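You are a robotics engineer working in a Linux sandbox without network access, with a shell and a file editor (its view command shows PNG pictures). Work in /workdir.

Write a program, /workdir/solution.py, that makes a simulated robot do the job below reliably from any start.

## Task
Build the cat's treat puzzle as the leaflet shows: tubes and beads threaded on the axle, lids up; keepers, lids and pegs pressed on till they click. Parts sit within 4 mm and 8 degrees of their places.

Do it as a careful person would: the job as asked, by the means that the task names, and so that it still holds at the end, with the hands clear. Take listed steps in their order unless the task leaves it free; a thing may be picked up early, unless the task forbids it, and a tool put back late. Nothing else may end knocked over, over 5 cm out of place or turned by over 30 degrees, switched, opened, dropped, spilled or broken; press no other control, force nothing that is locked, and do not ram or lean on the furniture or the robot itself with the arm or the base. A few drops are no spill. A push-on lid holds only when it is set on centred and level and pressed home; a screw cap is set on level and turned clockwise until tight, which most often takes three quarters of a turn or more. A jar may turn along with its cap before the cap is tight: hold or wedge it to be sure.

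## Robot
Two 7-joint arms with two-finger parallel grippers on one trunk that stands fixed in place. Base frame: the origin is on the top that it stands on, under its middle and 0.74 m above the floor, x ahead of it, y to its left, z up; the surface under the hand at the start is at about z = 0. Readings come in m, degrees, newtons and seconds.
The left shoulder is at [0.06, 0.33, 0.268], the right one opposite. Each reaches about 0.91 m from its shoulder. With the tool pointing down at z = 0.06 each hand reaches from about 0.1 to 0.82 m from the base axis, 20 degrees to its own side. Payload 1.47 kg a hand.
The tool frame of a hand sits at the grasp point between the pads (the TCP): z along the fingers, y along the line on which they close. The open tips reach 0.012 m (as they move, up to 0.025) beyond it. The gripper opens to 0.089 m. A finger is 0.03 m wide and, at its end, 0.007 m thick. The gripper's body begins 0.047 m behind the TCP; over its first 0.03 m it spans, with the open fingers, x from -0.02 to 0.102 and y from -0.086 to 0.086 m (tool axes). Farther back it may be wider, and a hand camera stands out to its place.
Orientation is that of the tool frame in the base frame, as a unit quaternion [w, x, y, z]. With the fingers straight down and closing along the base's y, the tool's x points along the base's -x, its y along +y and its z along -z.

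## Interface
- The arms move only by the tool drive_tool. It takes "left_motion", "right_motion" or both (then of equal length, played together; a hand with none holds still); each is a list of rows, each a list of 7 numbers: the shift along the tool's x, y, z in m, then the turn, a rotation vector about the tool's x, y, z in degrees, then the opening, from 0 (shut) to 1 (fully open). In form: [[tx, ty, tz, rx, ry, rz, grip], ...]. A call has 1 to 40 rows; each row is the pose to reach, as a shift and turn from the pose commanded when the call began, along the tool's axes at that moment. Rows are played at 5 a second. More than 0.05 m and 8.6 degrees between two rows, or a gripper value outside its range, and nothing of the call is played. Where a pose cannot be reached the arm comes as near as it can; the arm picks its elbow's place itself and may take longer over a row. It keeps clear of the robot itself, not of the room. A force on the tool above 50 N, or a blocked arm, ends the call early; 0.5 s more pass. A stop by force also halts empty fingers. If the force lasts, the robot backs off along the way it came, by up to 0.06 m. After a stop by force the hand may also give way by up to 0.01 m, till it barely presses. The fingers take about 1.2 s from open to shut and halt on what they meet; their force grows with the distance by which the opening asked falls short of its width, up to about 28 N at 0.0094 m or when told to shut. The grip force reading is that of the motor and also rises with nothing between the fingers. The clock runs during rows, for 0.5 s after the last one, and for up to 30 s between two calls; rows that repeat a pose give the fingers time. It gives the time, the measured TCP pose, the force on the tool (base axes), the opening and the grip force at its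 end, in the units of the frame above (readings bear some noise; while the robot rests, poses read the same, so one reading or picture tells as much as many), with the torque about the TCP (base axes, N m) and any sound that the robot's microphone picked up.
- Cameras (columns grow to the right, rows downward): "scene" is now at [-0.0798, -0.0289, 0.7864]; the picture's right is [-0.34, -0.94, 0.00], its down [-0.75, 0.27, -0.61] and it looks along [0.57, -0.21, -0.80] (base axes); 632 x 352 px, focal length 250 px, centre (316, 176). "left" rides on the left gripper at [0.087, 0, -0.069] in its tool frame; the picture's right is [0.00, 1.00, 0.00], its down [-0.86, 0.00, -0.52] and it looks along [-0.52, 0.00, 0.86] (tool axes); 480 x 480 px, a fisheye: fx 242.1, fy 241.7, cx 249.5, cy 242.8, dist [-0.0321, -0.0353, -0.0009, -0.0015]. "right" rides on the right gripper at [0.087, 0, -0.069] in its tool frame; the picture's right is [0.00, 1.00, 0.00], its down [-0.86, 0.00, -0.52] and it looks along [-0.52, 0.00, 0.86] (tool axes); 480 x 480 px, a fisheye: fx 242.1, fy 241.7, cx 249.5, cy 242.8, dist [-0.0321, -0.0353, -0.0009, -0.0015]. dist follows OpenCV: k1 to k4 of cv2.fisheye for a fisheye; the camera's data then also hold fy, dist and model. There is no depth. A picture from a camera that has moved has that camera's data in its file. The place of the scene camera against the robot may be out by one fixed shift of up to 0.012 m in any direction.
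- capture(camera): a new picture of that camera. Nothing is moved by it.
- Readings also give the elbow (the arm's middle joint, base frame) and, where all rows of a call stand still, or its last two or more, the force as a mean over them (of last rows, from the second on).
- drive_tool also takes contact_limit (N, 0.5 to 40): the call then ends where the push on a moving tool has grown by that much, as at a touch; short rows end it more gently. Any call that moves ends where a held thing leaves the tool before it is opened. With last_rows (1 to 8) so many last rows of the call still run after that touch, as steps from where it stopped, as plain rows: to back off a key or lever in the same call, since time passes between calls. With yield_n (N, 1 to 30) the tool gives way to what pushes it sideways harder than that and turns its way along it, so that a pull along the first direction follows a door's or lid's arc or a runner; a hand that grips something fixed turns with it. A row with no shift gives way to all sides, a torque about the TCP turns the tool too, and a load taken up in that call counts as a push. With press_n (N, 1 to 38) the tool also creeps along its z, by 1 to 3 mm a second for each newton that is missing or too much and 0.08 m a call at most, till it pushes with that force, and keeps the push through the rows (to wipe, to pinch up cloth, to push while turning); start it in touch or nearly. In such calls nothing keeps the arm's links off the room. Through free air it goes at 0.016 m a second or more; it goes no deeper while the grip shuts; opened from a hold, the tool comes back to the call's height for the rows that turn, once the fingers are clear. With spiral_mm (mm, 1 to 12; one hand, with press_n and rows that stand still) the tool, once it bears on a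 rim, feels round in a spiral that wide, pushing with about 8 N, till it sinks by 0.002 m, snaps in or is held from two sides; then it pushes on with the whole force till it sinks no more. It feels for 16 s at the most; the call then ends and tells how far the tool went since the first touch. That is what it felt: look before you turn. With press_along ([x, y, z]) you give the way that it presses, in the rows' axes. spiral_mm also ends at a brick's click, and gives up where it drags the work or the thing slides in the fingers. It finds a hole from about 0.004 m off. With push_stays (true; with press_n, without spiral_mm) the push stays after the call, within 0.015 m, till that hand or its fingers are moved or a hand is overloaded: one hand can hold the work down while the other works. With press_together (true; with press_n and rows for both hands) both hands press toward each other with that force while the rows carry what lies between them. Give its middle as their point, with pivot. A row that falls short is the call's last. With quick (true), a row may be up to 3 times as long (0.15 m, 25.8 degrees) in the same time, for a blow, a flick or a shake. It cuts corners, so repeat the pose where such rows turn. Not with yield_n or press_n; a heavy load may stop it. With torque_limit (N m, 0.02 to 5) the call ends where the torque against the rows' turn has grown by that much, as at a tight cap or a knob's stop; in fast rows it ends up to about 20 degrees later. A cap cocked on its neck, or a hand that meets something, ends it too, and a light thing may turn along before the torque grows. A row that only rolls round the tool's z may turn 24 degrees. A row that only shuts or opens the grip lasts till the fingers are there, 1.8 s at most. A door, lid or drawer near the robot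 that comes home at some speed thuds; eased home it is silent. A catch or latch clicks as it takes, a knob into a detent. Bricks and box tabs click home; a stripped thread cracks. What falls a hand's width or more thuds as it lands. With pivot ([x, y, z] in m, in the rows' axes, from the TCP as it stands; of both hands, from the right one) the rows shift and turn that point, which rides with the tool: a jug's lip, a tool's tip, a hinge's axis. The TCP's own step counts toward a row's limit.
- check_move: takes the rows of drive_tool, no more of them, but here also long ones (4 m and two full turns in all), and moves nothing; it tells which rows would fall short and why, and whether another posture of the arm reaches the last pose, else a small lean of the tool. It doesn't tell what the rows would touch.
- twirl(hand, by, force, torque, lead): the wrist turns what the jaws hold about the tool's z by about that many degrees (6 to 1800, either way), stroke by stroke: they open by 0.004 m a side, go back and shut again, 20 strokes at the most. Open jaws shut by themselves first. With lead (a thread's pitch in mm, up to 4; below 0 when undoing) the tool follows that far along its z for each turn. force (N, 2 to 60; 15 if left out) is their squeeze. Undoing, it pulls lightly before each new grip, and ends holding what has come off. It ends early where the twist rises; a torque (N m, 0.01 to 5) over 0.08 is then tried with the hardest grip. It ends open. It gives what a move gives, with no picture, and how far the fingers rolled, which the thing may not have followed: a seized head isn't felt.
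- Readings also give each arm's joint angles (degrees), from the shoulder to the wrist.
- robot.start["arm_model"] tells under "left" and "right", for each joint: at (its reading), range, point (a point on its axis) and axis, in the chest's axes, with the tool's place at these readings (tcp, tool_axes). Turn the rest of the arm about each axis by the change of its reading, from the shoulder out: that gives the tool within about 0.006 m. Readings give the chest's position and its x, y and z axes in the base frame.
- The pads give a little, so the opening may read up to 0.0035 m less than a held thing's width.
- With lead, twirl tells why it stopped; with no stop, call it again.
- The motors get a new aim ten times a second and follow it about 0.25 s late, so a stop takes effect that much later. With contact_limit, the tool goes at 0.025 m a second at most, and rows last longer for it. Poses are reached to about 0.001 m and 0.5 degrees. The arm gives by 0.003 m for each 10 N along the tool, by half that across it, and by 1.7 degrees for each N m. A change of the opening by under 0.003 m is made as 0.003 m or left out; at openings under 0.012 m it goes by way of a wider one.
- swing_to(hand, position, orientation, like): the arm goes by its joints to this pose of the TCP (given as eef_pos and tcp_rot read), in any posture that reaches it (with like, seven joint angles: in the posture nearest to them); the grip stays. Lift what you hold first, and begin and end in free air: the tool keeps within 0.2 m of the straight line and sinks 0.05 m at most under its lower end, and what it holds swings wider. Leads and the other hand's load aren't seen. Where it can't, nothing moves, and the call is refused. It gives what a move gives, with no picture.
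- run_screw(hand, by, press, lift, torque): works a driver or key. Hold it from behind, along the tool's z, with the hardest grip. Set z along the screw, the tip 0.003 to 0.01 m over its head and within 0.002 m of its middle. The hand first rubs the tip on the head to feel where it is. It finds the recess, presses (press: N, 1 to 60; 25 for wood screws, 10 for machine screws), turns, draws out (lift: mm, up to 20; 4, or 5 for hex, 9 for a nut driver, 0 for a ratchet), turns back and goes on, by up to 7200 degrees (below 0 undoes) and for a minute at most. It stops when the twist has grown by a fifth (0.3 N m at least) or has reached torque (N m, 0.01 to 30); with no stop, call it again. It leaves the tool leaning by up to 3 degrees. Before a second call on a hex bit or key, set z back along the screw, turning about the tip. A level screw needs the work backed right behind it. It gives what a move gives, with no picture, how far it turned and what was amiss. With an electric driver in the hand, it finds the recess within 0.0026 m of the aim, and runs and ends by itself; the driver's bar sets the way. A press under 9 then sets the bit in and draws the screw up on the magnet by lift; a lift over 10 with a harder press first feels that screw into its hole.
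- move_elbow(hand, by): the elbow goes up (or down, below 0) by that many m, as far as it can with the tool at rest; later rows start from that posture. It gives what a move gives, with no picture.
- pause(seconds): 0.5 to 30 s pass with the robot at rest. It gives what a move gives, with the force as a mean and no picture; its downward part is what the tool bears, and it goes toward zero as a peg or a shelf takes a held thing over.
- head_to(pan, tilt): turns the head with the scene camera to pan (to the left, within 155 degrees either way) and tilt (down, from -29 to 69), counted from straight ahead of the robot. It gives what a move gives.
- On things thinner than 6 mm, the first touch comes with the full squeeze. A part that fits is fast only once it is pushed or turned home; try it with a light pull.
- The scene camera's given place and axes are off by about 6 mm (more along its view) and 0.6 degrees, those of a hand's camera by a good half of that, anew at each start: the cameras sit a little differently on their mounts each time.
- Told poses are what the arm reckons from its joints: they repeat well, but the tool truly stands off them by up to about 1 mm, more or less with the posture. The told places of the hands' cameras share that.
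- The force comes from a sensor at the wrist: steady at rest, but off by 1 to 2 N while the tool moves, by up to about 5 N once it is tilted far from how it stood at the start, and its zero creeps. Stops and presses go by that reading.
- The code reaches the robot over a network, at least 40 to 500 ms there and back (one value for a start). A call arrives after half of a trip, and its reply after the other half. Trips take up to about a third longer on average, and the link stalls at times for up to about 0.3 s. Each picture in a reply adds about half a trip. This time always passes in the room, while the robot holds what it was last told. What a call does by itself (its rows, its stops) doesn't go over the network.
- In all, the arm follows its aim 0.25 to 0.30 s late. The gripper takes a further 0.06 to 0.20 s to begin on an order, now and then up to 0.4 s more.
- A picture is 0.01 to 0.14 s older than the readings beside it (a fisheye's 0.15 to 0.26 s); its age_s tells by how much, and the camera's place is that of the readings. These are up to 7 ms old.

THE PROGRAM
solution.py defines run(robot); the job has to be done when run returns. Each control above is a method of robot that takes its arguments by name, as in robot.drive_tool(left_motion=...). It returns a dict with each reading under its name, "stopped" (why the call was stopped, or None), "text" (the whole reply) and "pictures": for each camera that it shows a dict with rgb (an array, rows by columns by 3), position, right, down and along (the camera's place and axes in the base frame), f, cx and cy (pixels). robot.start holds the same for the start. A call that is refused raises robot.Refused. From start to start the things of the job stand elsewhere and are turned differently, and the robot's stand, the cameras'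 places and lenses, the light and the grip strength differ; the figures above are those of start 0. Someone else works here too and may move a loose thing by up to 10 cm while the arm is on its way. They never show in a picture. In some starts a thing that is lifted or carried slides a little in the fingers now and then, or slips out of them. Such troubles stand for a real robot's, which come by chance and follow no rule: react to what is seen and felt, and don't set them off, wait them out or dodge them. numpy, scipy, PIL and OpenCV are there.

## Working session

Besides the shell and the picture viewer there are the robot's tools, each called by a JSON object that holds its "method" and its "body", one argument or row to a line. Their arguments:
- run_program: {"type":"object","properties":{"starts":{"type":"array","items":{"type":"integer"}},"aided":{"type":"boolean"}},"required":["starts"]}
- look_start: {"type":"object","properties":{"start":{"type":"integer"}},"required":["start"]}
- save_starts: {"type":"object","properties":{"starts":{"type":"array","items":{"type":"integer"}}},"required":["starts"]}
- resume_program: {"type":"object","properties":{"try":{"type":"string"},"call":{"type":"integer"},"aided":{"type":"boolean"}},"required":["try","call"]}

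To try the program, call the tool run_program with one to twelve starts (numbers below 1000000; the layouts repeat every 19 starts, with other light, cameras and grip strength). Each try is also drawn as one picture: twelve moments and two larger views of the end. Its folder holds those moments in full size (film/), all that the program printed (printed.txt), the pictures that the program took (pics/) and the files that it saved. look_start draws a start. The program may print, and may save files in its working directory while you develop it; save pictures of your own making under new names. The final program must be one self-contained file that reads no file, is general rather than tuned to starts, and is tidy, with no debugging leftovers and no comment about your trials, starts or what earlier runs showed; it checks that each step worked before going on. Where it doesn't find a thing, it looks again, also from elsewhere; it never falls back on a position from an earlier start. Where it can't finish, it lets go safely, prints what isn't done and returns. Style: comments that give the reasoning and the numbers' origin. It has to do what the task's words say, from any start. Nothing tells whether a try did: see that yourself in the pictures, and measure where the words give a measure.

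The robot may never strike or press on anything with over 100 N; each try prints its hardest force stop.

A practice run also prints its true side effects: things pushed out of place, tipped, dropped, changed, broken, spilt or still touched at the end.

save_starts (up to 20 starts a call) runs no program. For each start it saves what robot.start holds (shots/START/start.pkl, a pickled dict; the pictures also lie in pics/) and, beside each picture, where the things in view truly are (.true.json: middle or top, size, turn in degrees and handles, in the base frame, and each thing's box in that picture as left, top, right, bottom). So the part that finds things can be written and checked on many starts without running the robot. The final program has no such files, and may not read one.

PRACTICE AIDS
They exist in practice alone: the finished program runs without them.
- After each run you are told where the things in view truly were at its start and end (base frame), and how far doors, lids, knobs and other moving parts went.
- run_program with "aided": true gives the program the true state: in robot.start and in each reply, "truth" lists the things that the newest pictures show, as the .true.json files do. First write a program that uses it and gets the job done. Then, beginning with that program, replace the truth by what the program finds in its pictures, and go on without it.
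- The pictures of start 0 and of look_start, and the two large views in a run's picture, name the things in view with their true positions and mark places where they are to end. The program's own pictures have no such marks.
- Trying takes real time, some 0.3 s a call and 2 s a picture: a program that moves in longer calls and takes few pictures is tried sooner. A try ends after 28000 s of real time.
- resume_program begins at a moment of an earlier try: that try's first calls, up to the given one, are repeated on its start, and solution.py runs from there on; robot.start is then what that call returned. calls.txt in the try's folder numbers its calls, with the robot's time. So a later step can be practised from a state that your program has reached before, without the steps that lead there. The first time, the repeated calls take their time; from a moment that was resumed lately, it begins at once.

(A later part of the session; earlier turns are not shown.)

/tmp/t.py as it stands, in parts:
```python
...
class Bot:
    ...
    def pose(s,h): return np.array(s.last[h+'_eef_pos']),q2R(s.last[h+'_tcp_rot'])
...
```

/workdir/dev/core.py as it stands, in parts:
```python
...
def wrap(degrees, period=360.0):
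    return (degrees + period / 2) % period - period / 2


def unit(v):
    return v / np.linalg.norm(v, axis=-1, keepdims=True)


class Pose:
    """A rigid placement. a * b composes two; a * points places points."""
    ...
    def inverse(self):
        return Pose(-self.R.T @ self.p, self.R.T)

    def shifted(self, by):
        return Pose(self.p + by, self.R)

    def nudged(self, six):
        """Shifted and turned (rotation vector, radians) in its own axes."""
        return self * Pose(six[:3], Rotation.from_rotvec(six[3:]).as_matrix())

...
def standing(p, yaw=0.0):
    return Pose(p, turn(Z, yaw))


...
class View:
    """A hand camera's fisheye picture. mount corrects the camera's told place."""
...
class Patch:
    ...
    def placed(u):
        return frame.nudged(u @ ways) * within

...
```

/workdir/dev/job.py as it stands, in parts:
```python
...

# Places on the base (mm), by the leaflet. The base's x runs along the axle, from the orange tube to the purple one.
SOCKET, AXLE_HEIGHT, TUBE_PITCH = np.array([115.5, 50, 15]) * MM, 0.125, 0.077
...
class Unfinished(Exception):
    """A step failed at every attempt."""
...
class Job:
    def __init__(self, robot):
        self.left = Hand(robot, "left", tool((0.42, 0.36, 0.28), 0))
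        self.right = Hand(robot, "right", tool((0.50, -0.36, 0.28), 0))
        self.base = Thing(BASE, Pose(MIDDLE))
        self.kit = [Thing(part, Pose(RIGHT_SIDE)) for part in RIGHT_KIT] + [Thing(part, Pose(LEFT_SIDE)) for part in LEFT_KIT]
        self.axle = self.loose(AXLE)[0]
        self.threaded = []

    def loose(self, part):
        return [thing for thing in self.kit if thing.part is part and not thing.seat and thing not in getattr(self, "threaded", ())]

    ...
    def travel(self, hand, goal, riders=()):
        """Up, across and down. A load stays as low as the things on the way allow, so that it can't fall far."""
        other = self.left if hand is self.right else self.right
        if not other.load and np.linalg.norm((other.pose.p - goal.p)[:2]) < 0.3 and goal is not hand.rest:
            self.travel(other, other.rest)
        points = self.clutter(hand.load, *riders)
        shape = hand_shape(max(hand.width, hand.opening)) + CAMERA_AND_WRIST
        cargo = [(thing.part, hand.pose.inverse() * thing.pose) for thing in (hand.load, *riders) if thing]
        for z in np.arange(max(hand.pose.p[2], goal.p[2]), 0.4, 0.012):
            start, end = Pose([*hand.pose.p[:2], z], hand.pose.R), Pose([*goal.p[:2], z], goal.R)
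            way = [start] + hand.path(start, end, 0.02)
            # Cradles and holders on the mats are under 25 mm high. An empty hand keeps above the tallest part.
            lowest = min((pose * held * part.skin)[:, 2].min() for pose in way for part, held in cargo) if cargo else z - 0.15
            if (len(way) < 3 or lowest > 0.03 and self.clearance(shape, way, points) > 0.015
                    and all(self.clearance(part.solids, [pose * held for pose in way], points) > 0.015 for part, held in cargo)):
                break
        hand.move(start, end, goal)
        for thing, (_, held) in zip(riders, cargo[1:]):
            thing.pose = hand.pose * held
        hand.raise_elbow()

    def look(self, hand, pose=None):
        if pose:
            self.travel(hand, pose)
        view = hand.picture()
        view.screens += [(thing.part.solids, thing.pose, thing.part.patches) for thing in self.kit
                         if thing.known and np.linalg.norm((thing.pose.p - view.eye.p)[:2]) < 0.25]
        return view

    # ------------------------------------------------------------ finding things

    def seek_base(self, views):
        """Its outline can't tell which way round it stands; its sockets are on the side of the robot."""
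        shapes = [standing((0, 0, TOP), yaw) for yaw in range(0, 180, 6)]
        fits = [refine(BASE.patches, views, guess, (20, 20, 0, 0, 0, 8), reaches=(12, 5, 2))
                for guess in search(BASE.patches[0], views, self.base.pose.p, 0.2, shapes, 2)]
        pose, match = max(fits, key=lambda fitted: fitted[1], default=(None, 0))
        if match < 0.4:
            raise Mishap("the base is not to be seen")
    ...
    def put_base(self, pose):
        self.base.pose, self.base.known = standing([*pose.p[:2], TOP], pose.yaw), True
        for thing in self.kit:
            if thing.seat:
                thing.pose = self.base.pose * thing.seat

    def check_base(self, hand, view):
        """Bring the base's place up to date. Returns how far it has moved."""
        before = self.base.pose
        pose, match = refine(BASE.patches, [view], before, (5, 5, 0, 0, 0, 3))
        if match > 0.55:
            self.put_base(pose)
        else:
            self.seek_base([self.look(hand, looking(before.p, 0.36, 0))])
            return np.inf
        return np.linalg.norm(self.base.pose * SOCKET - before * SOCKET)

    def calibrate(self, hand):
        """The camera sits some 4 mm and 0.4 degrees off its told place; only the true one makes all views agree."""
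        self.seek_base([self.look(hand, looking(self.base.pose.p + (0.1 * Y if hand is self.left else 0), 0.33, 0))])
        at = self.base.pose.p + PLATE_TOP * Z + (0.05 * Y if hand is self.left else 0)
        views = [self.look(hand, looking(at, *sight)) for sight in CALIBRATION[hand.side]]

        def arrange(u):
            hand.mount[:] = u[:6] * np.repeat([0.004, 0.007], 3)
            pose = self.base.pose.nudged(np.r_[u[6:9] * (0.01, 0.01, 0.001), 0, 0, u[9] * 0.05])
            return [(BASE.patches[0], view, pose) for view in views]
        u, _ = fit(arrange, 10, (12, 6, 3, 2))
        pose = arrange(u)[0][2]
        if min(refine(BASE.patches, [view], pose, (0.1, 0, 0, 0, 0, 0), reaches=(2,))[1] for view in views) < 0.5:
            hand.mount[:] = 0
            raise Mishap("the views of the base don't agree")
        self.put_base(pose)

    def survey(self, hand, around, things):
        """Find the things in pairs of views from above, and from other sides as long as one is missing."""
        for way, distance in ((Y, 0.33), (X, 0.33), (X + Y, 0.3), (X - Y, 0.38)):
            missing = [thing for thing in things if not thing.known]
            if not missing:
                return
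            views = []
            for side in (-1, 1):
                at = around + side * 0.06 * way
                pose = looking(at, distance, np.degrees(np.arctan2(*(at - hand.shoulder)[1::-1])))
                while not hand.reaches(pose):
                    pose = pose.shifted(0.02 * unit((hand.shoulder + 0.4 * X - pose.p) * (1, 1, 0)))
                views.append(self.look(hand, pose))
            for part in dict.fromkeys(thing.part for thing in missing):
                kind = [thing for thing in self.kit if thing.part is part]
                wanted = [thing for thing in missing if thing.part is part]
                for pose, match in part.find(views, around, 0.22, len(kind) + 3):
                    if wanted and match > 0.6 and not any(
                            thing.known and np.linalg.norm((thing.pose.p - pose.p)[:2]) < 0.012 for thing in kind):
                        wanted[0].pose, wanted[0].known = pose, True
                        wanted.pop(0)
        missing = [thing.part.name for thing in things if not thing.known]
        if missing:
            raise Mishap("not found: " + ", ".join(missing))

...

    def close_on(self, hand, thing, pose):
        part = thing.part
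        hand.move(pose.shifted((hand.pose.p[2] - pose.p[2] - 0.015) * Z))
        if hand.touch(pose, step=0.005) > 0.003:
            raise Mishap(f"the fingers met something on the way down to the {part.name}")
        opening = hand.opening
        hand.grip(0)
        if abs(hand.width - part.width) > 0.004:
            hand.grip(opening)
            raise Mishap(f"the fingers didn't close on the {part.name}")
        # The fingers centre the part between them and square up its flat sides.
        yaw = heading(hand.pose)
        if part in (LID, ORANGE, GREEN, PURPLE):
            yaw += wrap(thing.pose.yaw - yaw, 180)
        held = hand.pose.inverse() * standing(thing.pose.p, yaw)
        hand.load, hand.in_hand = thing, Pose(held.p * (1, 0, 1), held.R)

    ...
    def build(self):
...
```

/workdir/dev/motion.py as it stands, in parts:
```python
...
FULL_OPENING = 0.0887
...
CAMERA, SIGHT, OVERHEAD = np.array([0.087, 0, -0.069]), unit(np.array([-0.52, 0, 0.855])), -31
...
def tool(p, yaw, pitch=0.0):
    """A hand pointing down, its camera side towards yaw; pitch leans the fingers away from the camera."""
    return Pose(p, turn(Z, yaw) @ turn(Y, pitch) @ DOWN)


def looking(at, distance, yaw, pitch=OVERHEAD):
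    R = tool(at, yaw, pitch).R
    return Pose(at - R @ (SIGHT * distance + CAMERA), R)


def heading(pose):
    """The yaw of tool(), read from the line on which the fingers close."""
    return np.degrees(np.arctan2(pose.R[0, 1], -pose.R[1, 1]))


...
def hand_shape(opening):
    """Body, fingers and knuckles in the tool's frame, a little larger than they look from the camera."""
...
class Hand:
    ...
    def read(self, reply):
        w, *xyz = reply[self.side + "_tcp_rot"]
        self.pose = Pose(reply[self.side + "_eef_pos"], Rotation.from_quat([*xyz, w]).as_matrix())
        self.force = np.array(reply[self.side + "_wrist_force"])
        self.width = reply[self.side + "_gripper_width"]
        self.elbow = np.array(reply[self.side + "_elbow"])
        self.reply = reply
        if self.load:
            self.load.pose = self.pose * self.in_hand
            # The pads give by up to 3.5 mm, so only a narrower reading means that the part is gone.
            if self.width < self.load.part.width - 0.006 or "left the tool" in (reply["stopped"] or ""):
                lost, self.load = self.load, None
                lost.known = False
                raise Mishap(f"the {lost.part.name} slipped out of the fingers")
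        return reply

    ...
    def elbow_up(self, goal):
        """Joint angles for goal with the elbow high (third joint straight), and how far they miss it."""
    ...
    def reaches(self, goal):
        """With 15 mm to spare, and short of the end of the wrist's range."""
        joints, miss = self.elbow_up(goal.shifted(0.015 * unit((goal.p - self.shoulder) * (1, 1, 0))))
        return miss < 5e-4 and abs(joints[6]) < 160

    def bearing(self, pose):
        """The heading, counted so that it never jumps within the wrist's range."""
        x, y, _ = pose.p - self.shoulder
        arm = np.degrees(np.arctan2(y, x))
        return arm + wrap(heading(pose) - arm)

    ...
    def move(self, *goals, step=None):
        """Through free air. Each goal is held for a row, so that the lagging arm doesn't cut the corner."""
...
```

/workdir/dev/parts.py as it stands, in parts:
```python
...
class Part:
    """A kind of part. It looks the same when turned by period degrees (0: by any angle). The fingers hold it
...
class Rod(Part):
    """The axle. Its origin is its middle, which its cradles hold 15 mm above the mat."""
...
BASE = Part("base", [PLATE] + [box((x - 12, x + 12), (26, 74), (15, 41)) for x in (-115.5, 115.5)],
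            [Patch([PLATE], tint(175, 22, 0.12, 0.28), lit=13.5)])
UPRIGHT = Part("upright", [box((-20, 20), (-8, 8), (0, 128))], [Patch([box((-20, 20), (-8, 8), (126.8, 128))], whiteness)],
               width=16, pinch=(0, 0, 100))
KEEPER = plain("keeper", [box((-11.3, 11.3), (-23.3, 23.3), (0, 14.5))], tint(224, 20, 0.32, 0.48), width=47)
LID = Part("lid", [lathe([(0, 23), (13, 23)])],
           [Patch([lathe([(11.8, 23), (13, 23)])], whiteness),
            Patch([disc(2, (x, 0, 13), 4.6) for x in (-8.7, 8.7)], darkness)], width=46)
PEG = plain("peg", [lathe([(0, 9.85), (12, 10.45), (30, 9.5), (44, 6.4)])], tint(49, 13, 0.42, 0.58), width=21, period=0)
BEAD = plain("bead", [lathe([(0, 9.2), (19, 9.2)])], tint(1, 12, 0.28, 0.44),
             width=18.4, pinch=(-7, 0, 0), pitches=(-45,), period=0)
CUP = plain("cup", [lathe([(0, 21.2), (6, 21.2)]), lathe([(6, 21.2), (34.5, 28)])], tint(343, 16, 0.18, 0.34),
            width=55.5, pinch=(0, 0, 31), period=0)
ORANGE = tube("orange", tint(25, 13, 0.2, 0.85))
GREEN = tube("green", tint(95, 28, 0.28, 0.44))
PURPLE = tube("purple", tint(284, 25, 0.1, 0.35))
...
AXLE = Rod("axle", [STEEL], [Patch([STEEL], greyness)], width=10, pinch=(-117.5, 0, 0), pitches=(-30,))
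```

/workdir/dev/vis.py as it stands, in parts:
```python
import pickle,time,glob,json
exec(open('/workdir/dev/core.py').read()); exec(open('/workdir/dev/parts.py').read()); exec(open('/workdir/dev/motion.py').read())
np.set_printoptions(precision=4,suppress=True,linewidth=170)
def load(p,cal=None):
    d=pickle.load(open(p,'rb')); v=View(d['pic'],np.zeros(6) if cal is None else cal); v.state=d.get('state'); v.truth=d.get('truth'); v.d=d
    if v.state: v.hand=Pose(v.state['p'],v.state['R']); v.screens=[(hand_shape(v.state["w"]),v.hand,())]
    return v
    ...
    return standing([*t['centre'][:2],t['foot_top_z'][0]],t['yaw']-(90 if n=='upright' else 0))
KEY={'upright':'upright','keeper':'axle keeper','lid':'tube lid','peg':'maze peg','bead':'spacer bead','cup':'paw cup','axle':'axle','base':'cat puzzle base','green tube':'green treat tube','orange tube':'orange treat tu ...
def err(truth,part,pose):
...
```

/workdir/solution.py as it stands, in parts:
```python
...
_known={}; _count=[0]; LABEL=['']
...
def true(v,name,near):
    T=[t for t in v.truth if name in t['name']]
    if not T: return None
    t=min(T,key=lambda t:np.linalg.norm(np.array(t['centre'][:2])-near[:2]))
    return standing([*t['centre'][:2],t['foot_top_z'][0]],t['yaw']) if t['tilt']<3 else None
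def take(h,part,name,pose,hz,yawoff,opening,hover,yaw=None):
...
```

```bash
cd /workdir/dev; python - <<'E'
s=open('job.py').read()
s=s.replace('tool((0.50, -0.36, 0.28), 0)','tool((0.48, -0.52, 0.28), 0)')
s=s.replace('''        if not other.load and np.linalg.norm((other.pose.p - goal.p)[:2]) < 0.3 and goal is not hand.rest:
''','''        if not other.load and goal is not hand.rest and np.linalg.norm(other.pose.p - other.rest.p) > 0.02:
''')
s=s.replace('''        self.axle = self.loose(AXLE)[0]
        self.threaded = []
''','''        self.threaded = []
        self.axle = self.loose(AXLE)[0]
''').replace('getattr(self, "threaded", ())','self.threaded')
open('job.py','w').write(s)
E
cat > dbg.py <<'E'


import pickle, sys as _sys, traceback as _tb, base64 as _b64, builtins as _bi
np.set_printoptions(precision=1,suppress=True,linewidth=250)
_log=open('log.txt','w',buffering=1); _S={'calls':0,'pics':0,'t':0,'truth':None,'att':0,'job':None}; _known={}
def log(*a): _bi.print(f"{_S['t']:6.0f} c{_S['calls']}",*a,file=_log)
def print(*a): log('!!',*a); _bi.print(f"{_S['t']:.0f}",*a)
def _who(k=2): return '<'.join(f.name for f in _tb.extract_stack()[::-1] if f.name[0] not in '_<' and f.name not in('attempt','build','run','look','log') and f.filename==_who.__code__.co_filename)[:60]
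def _watch(truth):
    if truth: _S['truth']=truth
    for t in truth or []:
        c=np.r_[t['centre'],t['tilt']/1000]; K=_known.setdefault(t['name'],[])
        if not any(np.linalg.norm(c-k)<0.0025 for k in K):
            if _S['pics']>14: log(f"      truth {t['name']} {t['centre']} yaw {t['yaw']} tilt {t['tilt']}")
            K.append(c)
class _Robot:
    def __init__(s,r): s.r=r; s.start=dict(r.start); s.Refused=r.Refused
    def __getattr__(s,n):
        def _call(**k):
            rep=getattr(s.r,n)(**k); _S['calls']+=1; _S['t']=rep.get('time',_S['t'])
            if n in('move_elbow','swing_to'): log('  ',n,k.get('hand'),k.get('by'),np.round(rep[k['hand']+'_joint angles']))
            if rep.get('stopped') or rep.get('heard'): log('   STOP' if rep.get('stopped') else '   HEARD',(rep.get('stopped') or '')[:70],rep.get('heard'),_who())
            return rep
        return _call
def _picture(h):
    r=h.robot.capture(camera=h.side); pic=r['pictures'][h.side]; _S['pics']+=1; j=_S['job']; label=_who()
    pickle.dump({'pic':pic,'truth':r.get('truth'),'side':h.side,'mount':h.mount.copy(),'label':label,'state':{'p':h.pose.p,'R':h.pose.R,'w':h.width},
       'things':[(t.part.name,t.pose.p,t.pose.R,t.known) for t in [j.base]+j.kit]},open(f"v{_S['pics']:03d}.pkl",'wb'))
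    log(f"  pic {_S['pics']} {h.side[0]} {label}"); _watch(r.get('truth'))
    v=View(pic,h.mount); v.screens.append((hand_shape(h.width),h.pose,())); return v
Hand.picture=_picture
_KEY={'upright':'upright','keeper':'axle keeper','lid':'tube lid','peg':'maze peg','bead':'spacer bead','cup':'paw cup','axle':'axle','base':'cat puzzle base','green tube':'green treat tube','orange tube':'orange treat tube','purple tube':'purple treat tube'}
def _err(part,pose):
    T=[t for t in _S['truth'] or [] if t['name']==_KEY[part.name]]
    if not T: return ''
    c=pose*((0,0,0) if part is AXLE else (0,0,part.height/2)); t=min(T,key=lambda t:np.linalg.norm(t['centre']-c))
    return 'vs truth '+str(np.r_[(c-t['centre'])*1000,wrap(pose.yaw-t['yaw']+(90 if part is UPRIGHT else 0),180) if part.period else 0])
_PARTS=[BASE,UPRIGHT,KEEPER,LID,PEG,BEAD,CUP,ORANGE,GREEN,PURPLE,AXLE]
_refine=refine
def refine(patches,views,pose,*a,**k):
    q,m=_refine(patches,views,pose,*a,**k); f=_sys._getframe(1).f_code.co_name
    if f not in('find','<listcomp>','<genexpr>'):
        part=[p for p in _PARTS if p.patches is patches]
        if part:
            part=part[0]; log('    fit',f,part.name,'d',(q.p-pose.p)*1000,Rotation.from_matrix(q.R@pose.R.T).as_rotvec(degrees=True),f'm {m:.2f}',_err(part,q),*(['tip',q*(.1175,0,0)*1000] if part is AXLE else []))
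    return q,m
def _wrap(cls,name,after):
    f=getattr(cls,name)
    def _g(s,*a,**k):
        r=f(s,*a,**k); after(s,r,*a); return r
    _g.__name__=name; setattr(cls,name,_g)
_wrap(Rod,'check',lambda s,r,*a:log('    rod',f'm {r[1]:.2f}',_err(AXLE,r[0])))
_wrap(Hand,'steer',lambda s,r,*a:log('     steer',s.pose.p*1000,'lag',(s.aim.p-s.pose.p)*1000,'F',s.force,'M',np.array(r[s.side+'_moment'])*10,*(['FL',np.array(r['left_wrist_force'])] if _S['job'].left.load else [])))
_wrap(Hand,'touch',lambda s,r,*a:log(f'    touch {_who()[:22]} short {r*1000:.1f}',s.pose.p*1000,'F',s.force))
_wrap(Hand,'grip',lambda s,r,*a:log(f'    grip {a[0]:.3f} w {s.width}','F',s.force,'J',np.round(s.reply[s.side+'_joint angles']).astype(int)))
_wrap(Job,'calibrate',lambda s,r,h:log(' CAL',h.side,h.mount*1000,_err(BASE,s.base.pose)))
_wrap(Job,'pocket_side',lambda s,r,t:log(' pocket',r,t.pose.yaw))
def _load(s,h,v):
    before=h.load.pose; _check_load(s,h,v); q,m=_refine(h.load.part.patches,[v],h.load.pose,(0.5,1.5,4,0,1,0),standing(h.pose.p,heading(h.pose)))
    log('    load',h.load.part.name,'slid',(h.load.pose.p-before.p)*1000,'refit',(q.p-h.load.pose.p)*1000,f'm {m:.2f}',_err(h.load.part,h.load.pose))
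_check_load=Job.check_load; Job.check_load=_load
def _found(s,r,views,around,radius,count): log('    find',s.name,*[f'{m:.2f} {_err(s,p)[9:] or p.p*1000}' for p,m in r if m>0.4])
_wrap(Part,'find',_found); _wrap(Rod,'find',_found)
def _state(j):
    P=lambda p:p and (p.p.tolist(),p.R.tolist())
    return {'att':_S['att'],'things':[(P(t.pose),t.known,P(t.seat)) for t in [j.base]+j.kit],'threaded':[j.kit.index(t) for t in j.threaded],
      'hands':[(h.mount.tolist(),h.load and j.kit.index(h.load),P(h.in_hand),float(h.opening),h.load is not None) for h in(j.left,j.right)],'start':{k:j.left.robot.start[k] for k in('arm_model','chest position')}}
def _restore(j,d):
    P=lambda p:p and Pose(*p)
    for t,(p,k,s) in zip([j.base]+j.kit,d['things']): t.pose,t.known,t.seat=P(p),k,P(s)
    j.threaded=[j.kit[i] for i in d['threaded']]
    for h,(m,l,ih,o,has) in zip((j.left,j.right),d['hands']): h.mount[:]=m; h.load=j.kit[l] if has else None; h.in_hand=P(ih); h.opening=o
_attempt=Job.attempt
def _att(j,step,*a):
    _S['att']+=1
    if RESUME and _S['att']<RESUME['att']: return
    if RESUME and _S['att']==RESUME['att']: _restore(j,RESUME); Hand.swing=_swing
    if _S['att']==HOOK_AT: hook(j)
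    if _S['att']==STOP_AT: raise Unfinished('stop')
    log('STEP',_S['att'],step.__name__,*[getattr(x,'name',getattr(x,'side','')) for x in a]); pickle.dump(_state(j),open(f"ck{_S['att']:02d}_c{_S['calls']}.pkl",'wb'))
    return _attempt(j,step,*a)
Job.attempt=_att
_init=Job.__init__; _swing=Hand.swing
def _jinit(j,robot): _S['job']=j; _init(j,robot)
Job.__init__=_jinit
_run=run
def run(robot):
    r=_Robot(robot)
    if RESUME: r.start.update(RESUME['start']); Hand.swing=lambda *a:None; _S['pics']=300
    try: _run(r)
    except Exception: print(_tb.format_exc()[-900:])
    print('end',_S['calls'],'calls',_S['pics'],'pics')
RESUME=None; HOOK_AT=STOP_AT=0
E
cat > hook.py <<'E'
HOOK_AT=5
def hook(j):
    h=j.right
    j.travel(h,tool([0.47,-0.25,0.26],0,45)); j.look(h); h.move(tool([0.40,-0.17,0.22],0,35)); j.look(h); h.move(tool([0.5,-0.3,0.28],0,0))
E
cat > mk.sh <<'E'
#!/bin/bash
# mk.sh [extra files]: dev build
cd /workdir/dev; cat core.py parts.py motion.py job.py dbg.py "$@" > ../solution.py; python -m py_compile ../solution.py && python -m pyflakes ../solution.py 2>/dev/null | head; wc -l ../solution.py
E
chmod +x mk.sh; ./mk.sh
cat > fake.py <<'E'
# dry run: kinematic fake robot, perception replaced by truth
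import pickle,json,sys,os,numpy as np
os.makedirs('/tmp/fk',exist_ok=True); os.chdir('/tmp/fk')
exec(''.join(open('/workdir/dev/'+f).read() for f in('core.py','parts.py','motion.py','job.py')))
np.set_printoptions(precision=3,suppress=True)
n=int(sys.argv[1]); start=pickle.load(open(f'/workdir/shots/{n}/start.pkl','rb'))
T={}
for c in ('scene','left','right'):
    for t in json.load(open(f'/workdir/shots/{n}/pics/000_{c}.true.json'))['things']: T[(t['name'],round(t['centre'][0],2),round(t['centre'][1],2))]=t
class Robot:
    def __init__(s): s.start=start; s.state=dict(start); s.state['stopped']=None; s.rows=0; s.calls=0
    def put(s,h,p):
        x,y,z,w=Rotation.from_matrix(p.R).as_quat(); s.state[h+'_eef_pos']=p.p.tolist(); s.state[h+'_tcp_rot']=[w,x,y,z]
    def swing_to(s,hand,position,orientation,like): s.state[hand+'_eef_pos']=position; s.state[hand+'_tcp_rot']=orientation; return dict(s.state)
    def move_elbow(s,**k): return dict(s.state)
    def drive_tool(s,**k):
        for h in (job.left,job.right):
            rows=k.get(h.side+'_motion')
            if not rows: continue
            assert len(rows)<=40; last=h.pose; s.rows+=len(rows)+3; s.calls+=1
            for i,r in enumerate(rows):
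                p=h.pose.nudged(np.r_[r[:3],np.radians(r[3:6])]); d=last.inverse()*p; last=p
                assert np.linalg.norm(d.p)<0.05 and np.degrees(Rotation.from_matrix(d.R).magnitude())<8.6 and 0<=r[6]<=1,(d.p,r)
                if i%4==3 or i==len(rows)-1:
                    j,m=h.elbow_up(p)
                    if m>1e-3 or abs(j[6])>165: print('  UNREACH',h.side,p.p,round(heading(p)),j.round(),round(m,3),sys._getframe(3).f_code.co_name,sys._getframe(4).f_code.co_name)
            s.put(h.side,p); f=sys._getframe(3)
            s.state[h.side+'_gripper_width']=max(r[6]*FULL_OPENING,h.load.part.width if h.load else f.f_locals['part'].width if f.f_code.co_name=='close_on' else 0)
            s.state['heard']='snap' if f.f_code.co_name=='press' else None
            if f.f_code.co_name=='travel' and V: print('    travel',h.side[0],h.load and h.load.part.name,'z',round(f.f_locals['z'],3),p.p,round(heading(p)))
        return dict(s.state)
V=len(sys.argv)>2
robot=Robot(); job=Job(robot)
class FV:
    def __init__(s,h): s.screens=[]; s.eye=Pose(h.pose*CAMERA)
Hand.picture=lambda h:FV(h)
def refine(patches,views,pose,*a,**k): return pose,1
Rod.check=lambda s,v,p:(p,1)
KEY={'upright':'upright','keeper':'axle keeper','lid':'tube lid','peg':'maze peg','bead':'spacer bead','cup':'paw cup','axle':'axle','base':'cat puzzle base','green tube':'green treat tube','orange tube':'orange treat tube','purple tube':'purple treat tube'}
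def tp(t):
    if t['name']=='axle': return standing(t['centre'],wrap(t['yaw'],180))
    return standing([*t['centre'][:2],t['foot_top_z'][0]],t['yaw']-(90 if t['name']=='upright' else 0))
def find(s,*a):
    F=[(tp(t),1) for t in T.values() if t['name']==KEY[s.name]]
    return F+[(F[0][0].shifted([0.03*k,0.05,0]),1) for k in range(4)]
Part.find=Rod.find=find
Job.seek_base=lambda s,v:s.put_base(find(BASE)[0][0])
def fit(a,c,r): return np.zeros(c),1
Job.pocket_side=lambda s,t:1 if t.pose.p[0]<max(u.pose.p[0] for u in s.kit[:2] if not u.seat) or s.placed(UPRIGHT) else -1
att=Job.attempt
def attempt(s,step,*a):
    if V: print(step.__name__,robot.calls,robot.rows//5)
    att(s,step,*a)
Job.attempt=attempt
job.build(); print(n,'ok',robot.calls,robot.rows/5)
E
time python fake.py 0 v 2>&1 | cut -c1-150 | grep -v "None" | head -150
```

```text
1315 ../solution.py
calibrate 0 0
survey 6 21
calibrate 8 28
  UNREACH left [ 0.576 -0.128  0.181] 12 [39. 65.  0. 23.  6. 96. 52.] 0.003 travel look
survey 15 52
fit_upright 17 57
    travel r upright z 0.171 [ 0.459 -0.131  0.171] 18
fit_upright 28 83
    travel r upright z 0.171 [ 0.53  -0.35   0.171] 18
stand_ready 38 106
    travel l purple tube z 0.168 [0.32  0.06  0.096] 90
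present_axle 47 131
    travel l axle z 0.15 [0.32  0.345 0.078] -90
thread_tube 56 154
    travel r purple tube z 0.058 [0.32  0.064 0.057] 90
thread_bead 85 198
    travel r bead z 0.205 [0.32  0.062 0.074] -90
thread_tube 106 239
    travel r green tube z 0.096 [0.32  0.06  0.096] 90
    travel r green tube z 0.058 [0.32  0.064 0.057] 90
thread_bead 143 305
    travel r bead z 0.205 [0.32  0.062 0.074] -90
thread_tube 164 346
    travel r orange tube z 0.096 [0.32  0.06  0.096] 90
    travel r orange tube z 0.058 [0.32  0.064 0.057] 90
centre_axle 196 405
hang_axle 205 422
    travel r green tube z 0.217 [ 0.495 -0.241  0.169] 108
space_tube 217 451
space_tube 225 467
space_tube 233 484
fit_keeper 234 488
    travel r keeper z 0.198 [ 0.53  -0.35   0.198] 108
fit_keeper 251 517
    travel r keeper z 0.198 [ 0.459 -0.131  0.198] 108
fit_lid 268 547
    travel r lid z 0.204 [ 0.518 -0.314  0.204] 108
fit_lid 285 578
    travel l lid z 0.065 [0.32  0.05  0.065] 90
    travel r lid z 0.204 [ 0.494 -0.24   0.204] 108
fit_lid 312 638
    travel l lid z 0.065 [0.32  0.05  0.065] 90
    travel r lid z 0.204 [ 0.471 -0.167  0.204] 108
fit_peg 339 698
    travel r peg z 0.201 [ 0.644 -0.318  0.081] 18
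fit_peg 356 731
    travel r peg z 0.201 [ 0.598 -0.282  0.081] 18
fit_peg 373 762
    travel r peg z 0.201 [ 0.614 -0.227  0.081] 18
fit_peg 390 793
    travel r peg z 0.201 [ 0.569 -0.191  0.081] 18
fit_cup 407 825
    travel r cup z 0.107 [ 0.561 -0.114  0.083] 18
0 ok 417 844.8
real	0m9.724s
user	0m16.465s
sys	0m0.414s
```

```bash
cd /workdir/dev; python - <<'E'
s=open('job.py').read()
s=s.replace('''    # ------------------------------------------------------------ finding things
''','''    def overlook(self, hand, at, distance):
        """A view straight down on at, or from as near to that as the arm gets."""
        x, y, _ = at - hand.shoulder
        pose = looking(at, distance, np.degrees(np.arctan2(y, x)))
        for _ in range(20):
            if not hand.reaches(pose):
                pose = pose.shifted(0.02 * unit((hand.shoulder + 0.4 * X - pose.p) * (1, 1, 0)))
        return self.look(hand, pose)

    # ------------------------------------------------------------ finding things
''')
s=s.replace("self.seek_base([self.look(hand, looking(before.p, 0.36, 0))])","self.seek_base([self.overlook(hand, before.p, 0.36)])")
s=s.replace("self.seek_base([self.look(hand, looking(self.base.pose.p + (0.1 * Y if hand is self.left else 0), 0.33, 0))])","self.seek_base([self.overlook(hand, self.base.pose.p, 0.34)])")
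a=s.index("            views = []\n            for side in (-1, 1):"); b=s.index("            for part in dict.fromkeys")
s=s[:a]+"            views = [self.overlook(hand, around + side * 0.06 * way, distance) for side in (-1, 1)]\n"+s[b:]
open('job.py','w').write(s)
E
for n in 0 5 14; do python fake.py $n 2>&1 | cut -c1-150 | tail -8; done; ./mk.sh hook.py
```

```text
  UNREACH left [ 0.576 -0.128  0.181] 13 [39. 65.  0. 23.  6. 96. 52.] 0.003 travel look
0 ok 417 846.2
  UNREACH left [ 0.608 -0.131  0.191] 50 [33. 62.  0. 30. 20. 90. 83.] 0.015 travel look
  UNREACH left [ 0.608 -0.131  0.117] 50 [33. 73.  0. 23. 20. 87. 82.] 0.001 travel look
  UNREACH left [ 0.606 -0.132  0.181] 43 [34. 72.  0. 12. 17. 98. 79.] 0.019 travel look
  UNREACH left [ 0.599 -0.135  0.181] 13 [39. 69.  0. 16.  6. 98. 52.] 0.024 travel look
5 ok 417 847.2
14 ok 427 874.8
1322 ../solution.py
```

```bash
cd /workdir/dev; python - <<'E'
s=open('job.py').read()
a=s.index("    def overlook("); b=s.index("    # ------------------------------------------------------------ finding things")
s=s[:a]+'''    def overlook(self, hand, at, distance):
        x, y, _ = at - hand.shoulder
        return self.look(hand, hand.nearest(looking(at, distance, np.degrees(np.arctan2(y, x)))))

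'''+s[b:]
s=s.replace("self.look(hand, looking(at, *sight))","self.look(hand, hand.nearest(looking(at, *sight)))")
open('job.py','w').write(s)
s=open('motion.py').read()
s=s.replace('''    def bearing(self, pose):''','''    def nearest(self, pose):
        """pose, drawn towards the middle of the arm's range until it is in reach, also from above."""
        for _ in range(20):
            if self.reaches(pose) and self.reaches(pose.shifted(0.06 * Z)):
                break
            pose = pose.shifted(0.02 * unit((self.shoulder + 0.4 * X - pose.p) * (1, 1, 0)))
        return pose

    def bearing(self, pose):''')
open('motion.py','w').write(s)
E
for n in 0 1 2 3 4 5 6 7 8 9 10 11 12 13 14 15 16 17 18; do python fake.py $n 2>&1 | cut -c1-150 | tail -4; done; ./mk.sh hook.py
```

```text
0 ok 417 846.2
1 ok 417 844.2
2 ok 417 845.8
3 ok 417 842.2
  UNREACH left [ 0.583 -0.115  0.181] 12 [38. 65.  0. 23.  6. 96. 51.] 0.002 travel look
4 ok 417 841.6
  UNREACH left [ 0.589 -0.106  0.181] 13 [37. 65.  0. 23.  6. 96. 50.] 0.001 travel look
5 ok 417 847.2
6 ok 417 839.0
7 ok 417 843.4
8 ok 417 843.8
9 ok 417 837.6
10 ok 418 847.2
11 ok 417 841.8
12 ok 417 846.8
13 ok 417 844.8
14 ok 427 874.8
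15 ok 417 843.6
16 ok 417 844.0
17 ok 417 840.2
18 ok 417 840.0
1325 ../solution.py
```

{"method": "run_program", "body": {
  "starts": [1,4,7],
  "aided": true
}}

```text
start 1: the program ran to its end; ended at 70 s after 32 calls; force stops 0; side effects: none; picture: runs/010_start1/film.png
truly, at the start (base frame, m): cat puzzle base middle [0.516, -0.246, 0.021], turned 105.0 degrees; upright middle [0.445, -0.635, 0.072], turned 90.0 degrees; upright middle [0.525, -0.635, 0.072], turned -90.0 degrees; axle middle [0.575, 0.022, 0.023], turned -3.0 degrees; orange treat tube middle [0.579, 0.102, 0.052], turned 87.0 degrees; green treat tube middle [0.479, 0.107, 0.052], turned 87.0 degrees; purple treat tube middle [0.679, 0.098, 0.052], turned 87.0 degrees; spacer bead middle [0.635, -0.645, 0.018], turned 90.0 degrees; spacer bead middle [0.635, -0.585, 0.018], turned 90.0 degrees; paw cup middle [0.635, -0.495, 0.025], turned 90.0 degrees; axle keeper middle [0.445, -0.565, 0.016], turned 90.0 degrees; axle keeper middle [0.525, -0.565, 0.016], turned 90.0 degrees; tube lid middle [0.683, 0.187, 0.015], turned 87.0 degrees; tube lid middle [0.583, 0.192, 0.015], turned 87.0 degrees; tube lid middle [0.483, 0.197, 0.015], turned 87.0 degrees; maze peg middle [0.435, -0.51, 0.03], turned 90.0 degrees
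truly, at the end (base frame, m): cat puzzle base middle [0.516, -0.246, 0.021], turned 105.0 degrees; upright middle [0.445, -0.635, 0.072], turned 90.0 degrees; upright middle [0.525, -0.635, 0.072], turned -90.0 degrees; axle middle [0.575, 0.022, 0.023], turned -3.0 degrees; orange treat tube middle [0.579, 0.102, 0.052], turned 87.0 degrees; green treat tube middle [0.479, 0.107, 0.052], turned 87.0 degrees; purple treat tube middle [0.679, 0.098, 0.052], turned 87.0 degrees; spacer bead middle [0.635, -0.645, 0.018], turned 90.0 degrees; spacer bead middle [0.635, -0.585, 0.018], turned 90.0 degrees; paw cup middle [0.635, -0.495, 0.025], turned 90.0 degrees; axle keeper middle [0.445, -0.565, 0.016], turned 90.0 degrees; axle keeper middle [0.525, -0.565, 0.016], turned 90.0 degrees; tube lid middle [0.683, 0.187, 0.015], turned 87.0 degrees; tube lid middle [0.583, 0.192, 0.015], turned 87.0 degrees; tube lid middle [0.483, 0.197, 0.015], turned 87.0 degrees; maze peg middle [0.435, -0.51, 0.03], turned 90.0 degrees
66 calibrate: the left arm fell short
67 calibrate: the left arm fell short
68 calibrate: the left arm fell short
69 calibrate: the left arm fell short
69 Not done: calibrate
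70 Traceback (most recent call last):
  File "solution.py", line 1318, in run
    try: _run(r)
         ~~~~^^^
  File "solution.py", line 1228, in run
    job.travel(hand, hand.rest)
    ~~~~~~~~~~^^^^^^^^^^^^^^^^^
  File "solution.py", line 712, in travel
    hand.move(start, end, goal)
    ~~~~~~~~~^^^^^^^^^^^^^^^^^^
  File "solution.py", line 606, in move
    raise Mishap(f"the {self.side} arm fell short")
<run_path>.Mishap: the left arm fell short

70 end 32 calls 12 pics

start 4: the program ran to its end; ended at 221 s after 123 calls; force stops 0; side effects: ts basin was pushed out of place; picture: runs/010_start4/film.png
truly, at the start (base frame, m): cat puzzle base middle [0.554, -0.227, 0.021], turned 76.0 degrees; upright middle [0.445, -0.634, 0.072], turned 88.0 degrees; upright middle [0.525, -0.636, 0.072], turned -92.0 degrees; axle middle [0.568, 0.029, 0.023], turned 3.0 degrees; orange treat tube middle [0.564, 0.109, 0.052], turned 93.0 degrees; green treat tube middle [0.464, 0.103, 0.052], turned 93.0 degrees; purple treat tube middle [0.664, 0.114, 0.052], turned 93.0 degrees; spacer bead middle [0.634, -0.649, 0.018], turned 88.0 degrees; spacer bead middle [0.636, -0.589, 0.018], turned 88.0 degrees; paw cup middle [0.638, -0.499, 0.025], turned 88.0 degrees; axle keeper middle [0.447, -0.564, 0.016], turned 88.0 degrees; axle keeper middle [0.527, -0.566, 0.016], turned 88.0 degrees; tube lid middle [0.659, 0.204, 0.015], turned 93.0 degrees; tube lid middle [0.559, 0.199, 0.015], turned 93.0 degrees; tube lid middle [0.459, 0.193, 0.015], turned 93.0 degrees; maze peg middle [0.438, -0.509, 0.03], turned 88.0 degrees
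truly, at the end (base frame, m): cat puzzle base middle [0.554, -0.227, 0.021], turned 76.0 degrees; upright middle [0.445, -0.634, 0.072], turned 88.0 degrees; upright middle [0.533, -0.103, 0.079], turned -104.0 degrees; axle middle [0.568, 0.029, 0.023], turned 3.0 degrees; orange treat tube middle [0.564, 0.109, 0.052], turned 93.0 degrees; green treat tube middle [0.464, 0.103, 0.052], turned 93.0 degrees; purple treat tube middle [0.664, 0.114, 0.052], turned 93.0 degrees; spacer bead middle [0.634, -0.649, 0.018], turned 88.0 degrees; spacer bead middle [0.636, -0.589, 0.018], turned 88.0 degrees; paw cup middle [0.638, -0.499, 0.025], turned 88.0 degrees; axle keeper middle [0.446, -0.564, 0.016], turned 88.0 degrees; axle keeper middle [0.526, -0.566, 0.016], turned 88.0 degrees; tube lid middle [0.659, 0.204, 0.015], turned 93.0 degrees; tube lid middle [0.559, 0.199, 0.015], turned 93.0 degrees; tube lid middle [0.459, 0.193, 0.015], turned 93.0 degrees; maze peg middle [0.438, -0.509, 0.03], turned 88.0 degrees
98 fit_upright: the upright is not where it seemed to be
156 fit_upright: the upright is not where it seemed to be
170 fit_upright: the upright is not where it seemed to be
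193 fit_upright: the upright is not where it seemed to be
216 fit_upright: the upright is not where it seemed to be
216 Not done: fit_upright
221 end 123 calls 45 pics

start 7: the program ran to its end; ended at 160 s after 80 calls; force stops 0; side effects: none; picture: runs/010_start7/film.png
truly, at the start (base frame, m): cat puzzle base middle [0.541, -0.233, 0.021], turned 94.0 degrees; upright middle [0.445, -0.635, 0.072], turned 90.0 degrees; upright middle [0.525, -0.635, 0.072], turned -90.0 degrees; axle middle [0.562, 0.033, 0.023], turned -5.0 degrees; orange treat tube middle [0.57, 0.113, 0.052], turned 85.0 degrees; green treat tube middle [0.47, 0.123, 0.052], turned 85.0 degrees; purple treat tube middle [0.669, 0.104, 0.052], turned 85.0 degrees; spacer bead middle [0.635, -0.645, 0.018], turned 90.0 degrees; spacer bead middle [0.635, -0.585, 0.018], turned 90.0 degrees; paw cup middle [0.635, -0.495, 0.025], turned 90.0 degrees; axle keeper middle [0.445, -0.565, 0.016], turned 90.0 degrees; axle keeper middle [0.525, -0.565, 0.016], turned 90.0 degrees; tube lid middle [0.678, 0.193, 0.015], turned 85.0 degrees; tube lid middle [0.578, 0.203, 0.015], turned 85.0 degrees; tube lid middle [0.479, 0.212, 0.015], turned 85.0 degrees; maze peg middle [0.435, -0.51, 0.03], turned 90.0 degrees
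truly, at the end (base frame, m): cat puzzle base middle [0.541, -0.233, 0.021], turned 94.0 degrees; upright middle [0.445, -0.635, 0.072], turned 90.0 degrees; upright middle [0.525, -0.635, 0.072], turned -90.0 degrees; axle middle [0.562, 0.033, 0.023], turned -5.0 degrees; orange treat tube middle [0.57, 0.113, 0.052], turned 85.0 degrees; green treat tube middle [0.47, 0.123, 0.052], turned 85.0 degrees; purple treat tube middle [0.669, 0.104, 0.052], turned 85.0 degrees; spacer bead middle [0.635, -0.645, 0.018], turned 90.0 degrees; spacer bead middle [0.635, -0.585, 0.018], turned 90.0 degrees; paw cup middle [0.635, -0.495, 0.025], turned 90.0 degrees; axle keeper middle [0.445, -0.565, 0.016], turned 90.0 degrees; axle keeper middle [0.525, -0.565, 0.016], turned 90.0 degrees; tube lid middle [0.678, 0.193, 0.015], turned 85.0 degrees; tube lid middle [0.578, 0.203, 0.015], turned 85.0 degrees; tube lid middle [0.479, 0.212, 0.015], turned 85.0 degrees; maze peg middle [0.435, -0.51, 0.03], turned 90.0 degrees
70 survey: not found: cup
98 survey: not found: cup
126 survey: not found: cup
154 survey: not found: cup
154 Not done: survey
160 end 80 calls 38 pics
```

```bash
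cd /workdir/runs; cut -c1-220 010_start1/log.txt | head -50; tail -12 010_start1/calls.txt | cut -c1-300; echo; grep -v "  pic " 010_start4/log.txt | cut -c1-260 | sed -n 18,75p; grep "find cup" 010_start7/log.txt | head -5
```

```text
     4 c1    swing_to left None [ -5. -23.   0. 131.   0.  72.  -5.]
     7 c2    swing_to right None [-20.  -3.  -4. 112.  -0.  71. -24.]
     7 c2 STEP 1 calibrate right
    10 c4   pic 1 r overlook<calibrate
    10 c4     fit seek_base base d [-0.8 -3.5  0. ] [ 0.   0.  -3.3] m 0.64 vs truth [-1.8  0.5 -0.5 -0.3]
    10 c4     fit seek_base base d [ 3.8 -2.4  0. ] [ 0.   0.  -3.4] m 0.37 vs truth [35.8 61.6 -0.5 89.6]
    14 c6   pic 2 r calibrate
    19 c8   pic 3 r calibrate
    22 c10   pic 4 r calibrate
    28 c12   pic 5 r calibrate
    33 c14   pic 6 r calibrate
    33 c14  CAL right [ 1.5 -1.4 -3.8 -0.4  1.   0.4] vs truth [ 0.1  0.  -0.5 -0.1]
    33 c14 STEP 2 survey right  
    38 c16   pic 7 r overlook<survey
    40 c18   pic 8 r overlook<survey
    40 c18     find upright 0.80 [-0.1 -0.4  0.  -0. ] 0.78 [-36.3 209.5   0.   89.6] 0.61 [0.2 0.6 0.  1.5] 0.40 [-75.  -68.3  -8.   -6.3]
    40 c18     find keeper 0.98 [ 0.1 -0.3 -0.8  0.2] 0.97 [ 0.4 -0.3 -0.8 -0.1] 0.95 [ 0.2 -0.3 -0.8  0.1] 0.95 [ 0.2 -0.3 -0.8  0.1] 0.95 [ 0.2 -0.3 -0.8  0.1]
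    40 c18     find peg 1.00 [60.3 -0.   0.   0. ] 1.00 [0.5 0.1 0.  0. ] 1.00 [20.4 51.8  0.   0. ] 0.96 [80.3 51.4  0.   0. ] 0.96 [80.3 51.4  0.   0. ] 0.96 [80.3 51.4  0.   0. ] 0.96 [80.3 51.4  0.   0. ]
    40 c18     find bead 0.98 [-0.3 -0.7 -0.5  0. ] 0.98 [-0.3 -0.4 -0.5  0. ]
    40 c18     find cup 0.67 [-0.3 -0.4  0.3  0. ]
    40 c18 STEP 3 calibrate left
    51 c21   pic 9 l overlook<calibrate
    51 c21     fit seek_base base d [-0.9 -2.1  0. ] [ 0.   0.  -3.1] m 0.82 vs truth [ 2.2 -2.1 -0.5 -0.1]
    51 c21     fit seek_base base d [-5.4  2.7  0. ] [ 0.   0.  -3.2] m 0.42 vs truth [-32.3 -63.3  -0.5  89.8]
    55 c23   pic 10 l calibrate
    60 c25   pic 11 l calibrate
    63 c27   pic 12 l calibrate
    66 c28 !! calibrate: the left arm fell short
    67 c29 !! calibrate: the left arm fell short
    68 c30 !! calibrate: the left arm fell short
    69 c31 !! calibrate: the left arm fell short
    69 c31 !! Not done: calibrate
    70 c32 !! Traceback (most recent call last):
  File "solution.py", line 1318, in run
    try: _run(r)
         ~~~~^^^
  File "solution.py", line 1228, in run
    job.travel(hand, hand.rest)
    ~~~~~~~~~~^^^^^^^^^^^^^^^^^
  File "solution.py", line 712, in travel
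    hand.move(start, end, goal)
    ~~~~~~~~~^^^^^^^^^^^^^^^^^^
  File "solution.py", line 606, in move
    raise Mishap(f"the {self.side} arm fell short")
<run_path>.Mishap: the left arm fell short

    70 c32 !! end 32 calls 12 pics
21 51.0 s capture
22 55.2 s drive_tool
23 55.5 s capture
24 59.7 s drive_tool
25 60.0 s capture
26 63.3 s drive_tool
27 63.5 s capture
28 65.6 s drive_tool
29 66.6 s drive_tool
30 67.8 s drive_tool
31 68.8 s drive_tool
32 69.8 s drive_tool

    69 c33    move_elbow left 0.029117116565704093 [ 19.  38.  23.  82.  18.  49. -74.]
    72 c36  CAL left [-0.4 -0.5  1.6 -7.7  2.1  2.3] vs truth [-1.5 -0.1 -0.5  0.4]
    72 c36 STEP 4 survey left  
    78 c40     find axle 1.41 [-1.9 -1.1  0.   0.2] 0.65 [ -86.2 -123.2  -18.    73.4] 0.53 [  97.7 -168.6  -10.    71. ]
    78 c40     find purple tube 0.84 [-2.2 -0.5  0.  -0.3]
    78 c40     find green tube 0.88 [-2.7 -0.3 -0.  -2.1]
    78 c40     find orange tube 0.99 [-2.  -1.   0.   0.3]
    78 c40     find lid 1.00 [-1.8  0.1 -0.5 -0. ] 1.00 [-1.8 -0.6 -0.5 -0.4] 0.98 [-1.8 -0.7 -0.5 -0.4]
    90 c43       truth maze peg [0.459, -0.457, 0.03] yaw 88.0 tilt 0
    90 c43       truth maze peg [0.498, -0.51, 0.03] yaw 88.0 tilt 0
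    93 c46 STEP 5 fit_upright
    98 c48    move_elbow right 0.028658592057013932 [ -38.   27.  -24.   88.   25.   96. -156.]
    98 c49     fit check upright d [9.1 0.  0. ] [0. 0. 1.] m 0.15 vs truth [-50.3 -17.9   7.  -87.2]
    98 c49 !! fit_upright: the upright is not where it seemed to be
   106 c53     find upright 0.69 [-1.2  0.5  0.   0.2] 0.69 [-1.5  0.1  0.   1.1] 0.43 [-28.8   1.    0.    1.2] 0.43 [  9.  -10.8   0.   83.5]
   109 c55     fit check upright d [-0.6 -0.5  0. ] [0.  0.  0.6] m 0.80 vs truth [-1.7  0.1  0.   0.8]
   109 c55  pocket -1 -1.1637013260238749
   113 c57     fit check upright d [ 0.4 -0.2  0. ] [ 0.   0.  -0.3] m 0.89 vs truth [-1.4 -0.2  0.   0.5]
   117 c59     touch close_on<fit_upright short -0.3 [ 524.1 -636.5  107.7] F [0.  0.1 0. ]
   119 c60     grip 0.000 w 0.016 F [ 0.1 -0.2  0.2] J [-16  25 -19 105  11  51 -39]
   124 c62       truth upright [0.533, -0.103, 0.133] yaw -104.0 tilt 0
   124 c62     fit check_load upright d [-1.4 -1.8  0.8] [ 0.2  0.7 -0. ] m 0.20 vs truth [-1.5 -1.3  0.8  0.4]
   124 c62     fit check_load upright d [-1.4 -1.5  3.4] [0.2 0.8 0. ] m 0.27 vs truth [-1.5 -1.  -1.5  0.4]
   124 c62     fit check_load upright d [-1.8 -1.3  7.2] [0.2 1.  0. ] m 0.31 vs truth [-1.7 -0.9 -2.7  0.4]
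   124 c62     fit check_load upright d [-2.1 -1.1 10. ] [ 0.2  1.  -0. ] m 0.28 vs truth [-1.9 -0.7 -4.9  0.4]
   124 c62     fit check_load upright d [-0.4  0.5 -6.5] [0.  0.2 0. ] m 0.19 vs truth [ -1.1   1.1 -26.4   0.4]
   124 c62     fit check_load upright d [-2.2  0.8 -1.7] [ 0.3  1.1 -0. ] m 0.20 vs truth [ -2.    1.2 -26.6   0.4]
   124 c62     fit check_load upright d [ 5.2 -2.   4.6] [-0.6 -2.4  0. ] m 0.20 vs truth [  1.5  -0.7 -25.4   0.4]
   124 c62     fit check_load upright d [ 3.9 -2.2  9.1] [-0.4 -1.6 -0. ] m 0.19 vs truth [  1.2  -1.1 -25.8   0.4]
   124 c62     load upright slid [-1.8 -1.3 -2.8] refit [-1.  -0.   3.8] m 0.28 vs truth [-1.7 -0.9 -2.7  0.4]
   124 c62     fit check_base base d [0.5 0.1 0. ] [ 0.   0.  -0.1] m 0.93 vs truth [-1.  -0.  -0.5  0.3]
   129 c65    STOP stopped in row 8 (right hand): the force on the tool changed by as muc None drive<touch<lower<fit_upright
   129 c65     touch lower<fit_upright short 21.9 [ 532.  -102.6  137.5] F [-0.9  0.3 -0.6]
   133 c68    STOP stopped in row 6 (right hand): the force on the tool changed by as muc None drive<touch<lower<fit_upright
   133 c68     touch lower<fit_upright short 25.0 [ 534.3 -101.2  140.6] F [-0.2  0.  -0.2]
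   138 c71    STOP stopped in row 6 (right hand): the force on the tool changed by as muc None drive<touch<lower<fit_upright
   138 c71     touch lower<fit_upright short 24.8 [ 533.1 -100.6  140.4] F [-0.6 -0.2 -0.4]
   142 c74    STOP stopped in row 8 (right hand): the force on the tool changed by as muc None drive<touch<lower<fit_upright
   142 c74     touch lower<fit_upright short 21.7 [ 531.5 -101.4  137.3] F [-0.1 -0.5  0.4]
   149 c77     touch lower<fit_upright short 0.6 [ 530.2 -102.6  116.2] F [-0.4 -0.3 -0.5]
   150 c78     grip 0.030 w 0.03 F [ 0.3 -0.2 -0.2] J [ 22  17   4 115  -2  47  41]
   152 c80       truth upright [0.533, -0.103, 0.079] yaw -104.0 tilt 0
   152 c80     fit check_base base d [0.2 0.3 0. ] [0.  0.  0.1] m 0.94 vs truth [-0.8  0.3 -0.5  0.3]
   152 c80     fit check upright d [ 0.1 -0.2  0. ] [ 0.   0.  -0.5] m 0.90 vs truth [-1.1  0.1  0.  -0.2]
   152 c80 STEP 6 fit_upright
   156 c82     fit check upright d [0. 0. 0.] [0. 0. 0.] m 0.00 vs truth [-68.2 166.6   0.   88.6]
   156 c82 !! fit_upright: the upright is not where it seemed to be
   163 c86     find upright 0.67 [-193.8 -221.6   -7.   -77.6] 0.55 [  8.9  10.7   0.  -80.7]
   170 c88    move_elbow right 0.04057904857943151 [  -6.  -28.  -21.  151.   20.   69. -121.]
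   170 c89     fit check upright d [-2.5  0.3  0. ] [ 0.   0.  -5.8] m 0.25 vs truth [-196.3 -221.3   -7.   -83.4]
   170 c89 !! fit_upright: the upright is not where it seemed to be
   175 c91    move_elbow right 0.024585251469456004 [-21. -87.  10. 178.  16.  59. -11.]
   177 c94     find upright
   183 c98     find upright
   188 c102     find upright 0.71 [-170.6  205.9    0.    22.2] 0.56 [-113.2  269.2    0.   -89.7] 0.51 [-165.5  184.4    7.     1.5] 0.44 [-124.7  221.    -8.    22.4]
   193 c104    move_elbow right 0.044382720599313474 [-39. -79. -27. 177.   2.  68. -68.]
   193 c105     fit check upright d [-1.9  2.1  0. ] [ 0.   0.  -0.2] m 0.11 vs truth [-172.4  208.     0.    22. ]
   193 c105 !! fit_upright: the upright is not where it seemed to be
    45 c18     find cup 0.49 [ 5.7  0.8 -7.8  0. ]
    53 c22     find cup 0.50 [ 3.3  3.8 -7.8  0. ]
    61 c26     find cup 0.41 [ 3.2  1.6 -7.8  0. ]
    70 c30     find cup 0.47 [ 1.9 -1.4 -7.8  0. ]
    77 c34     find cup 0.49 [ 5.6  0.5 -7.8  0. ]
```

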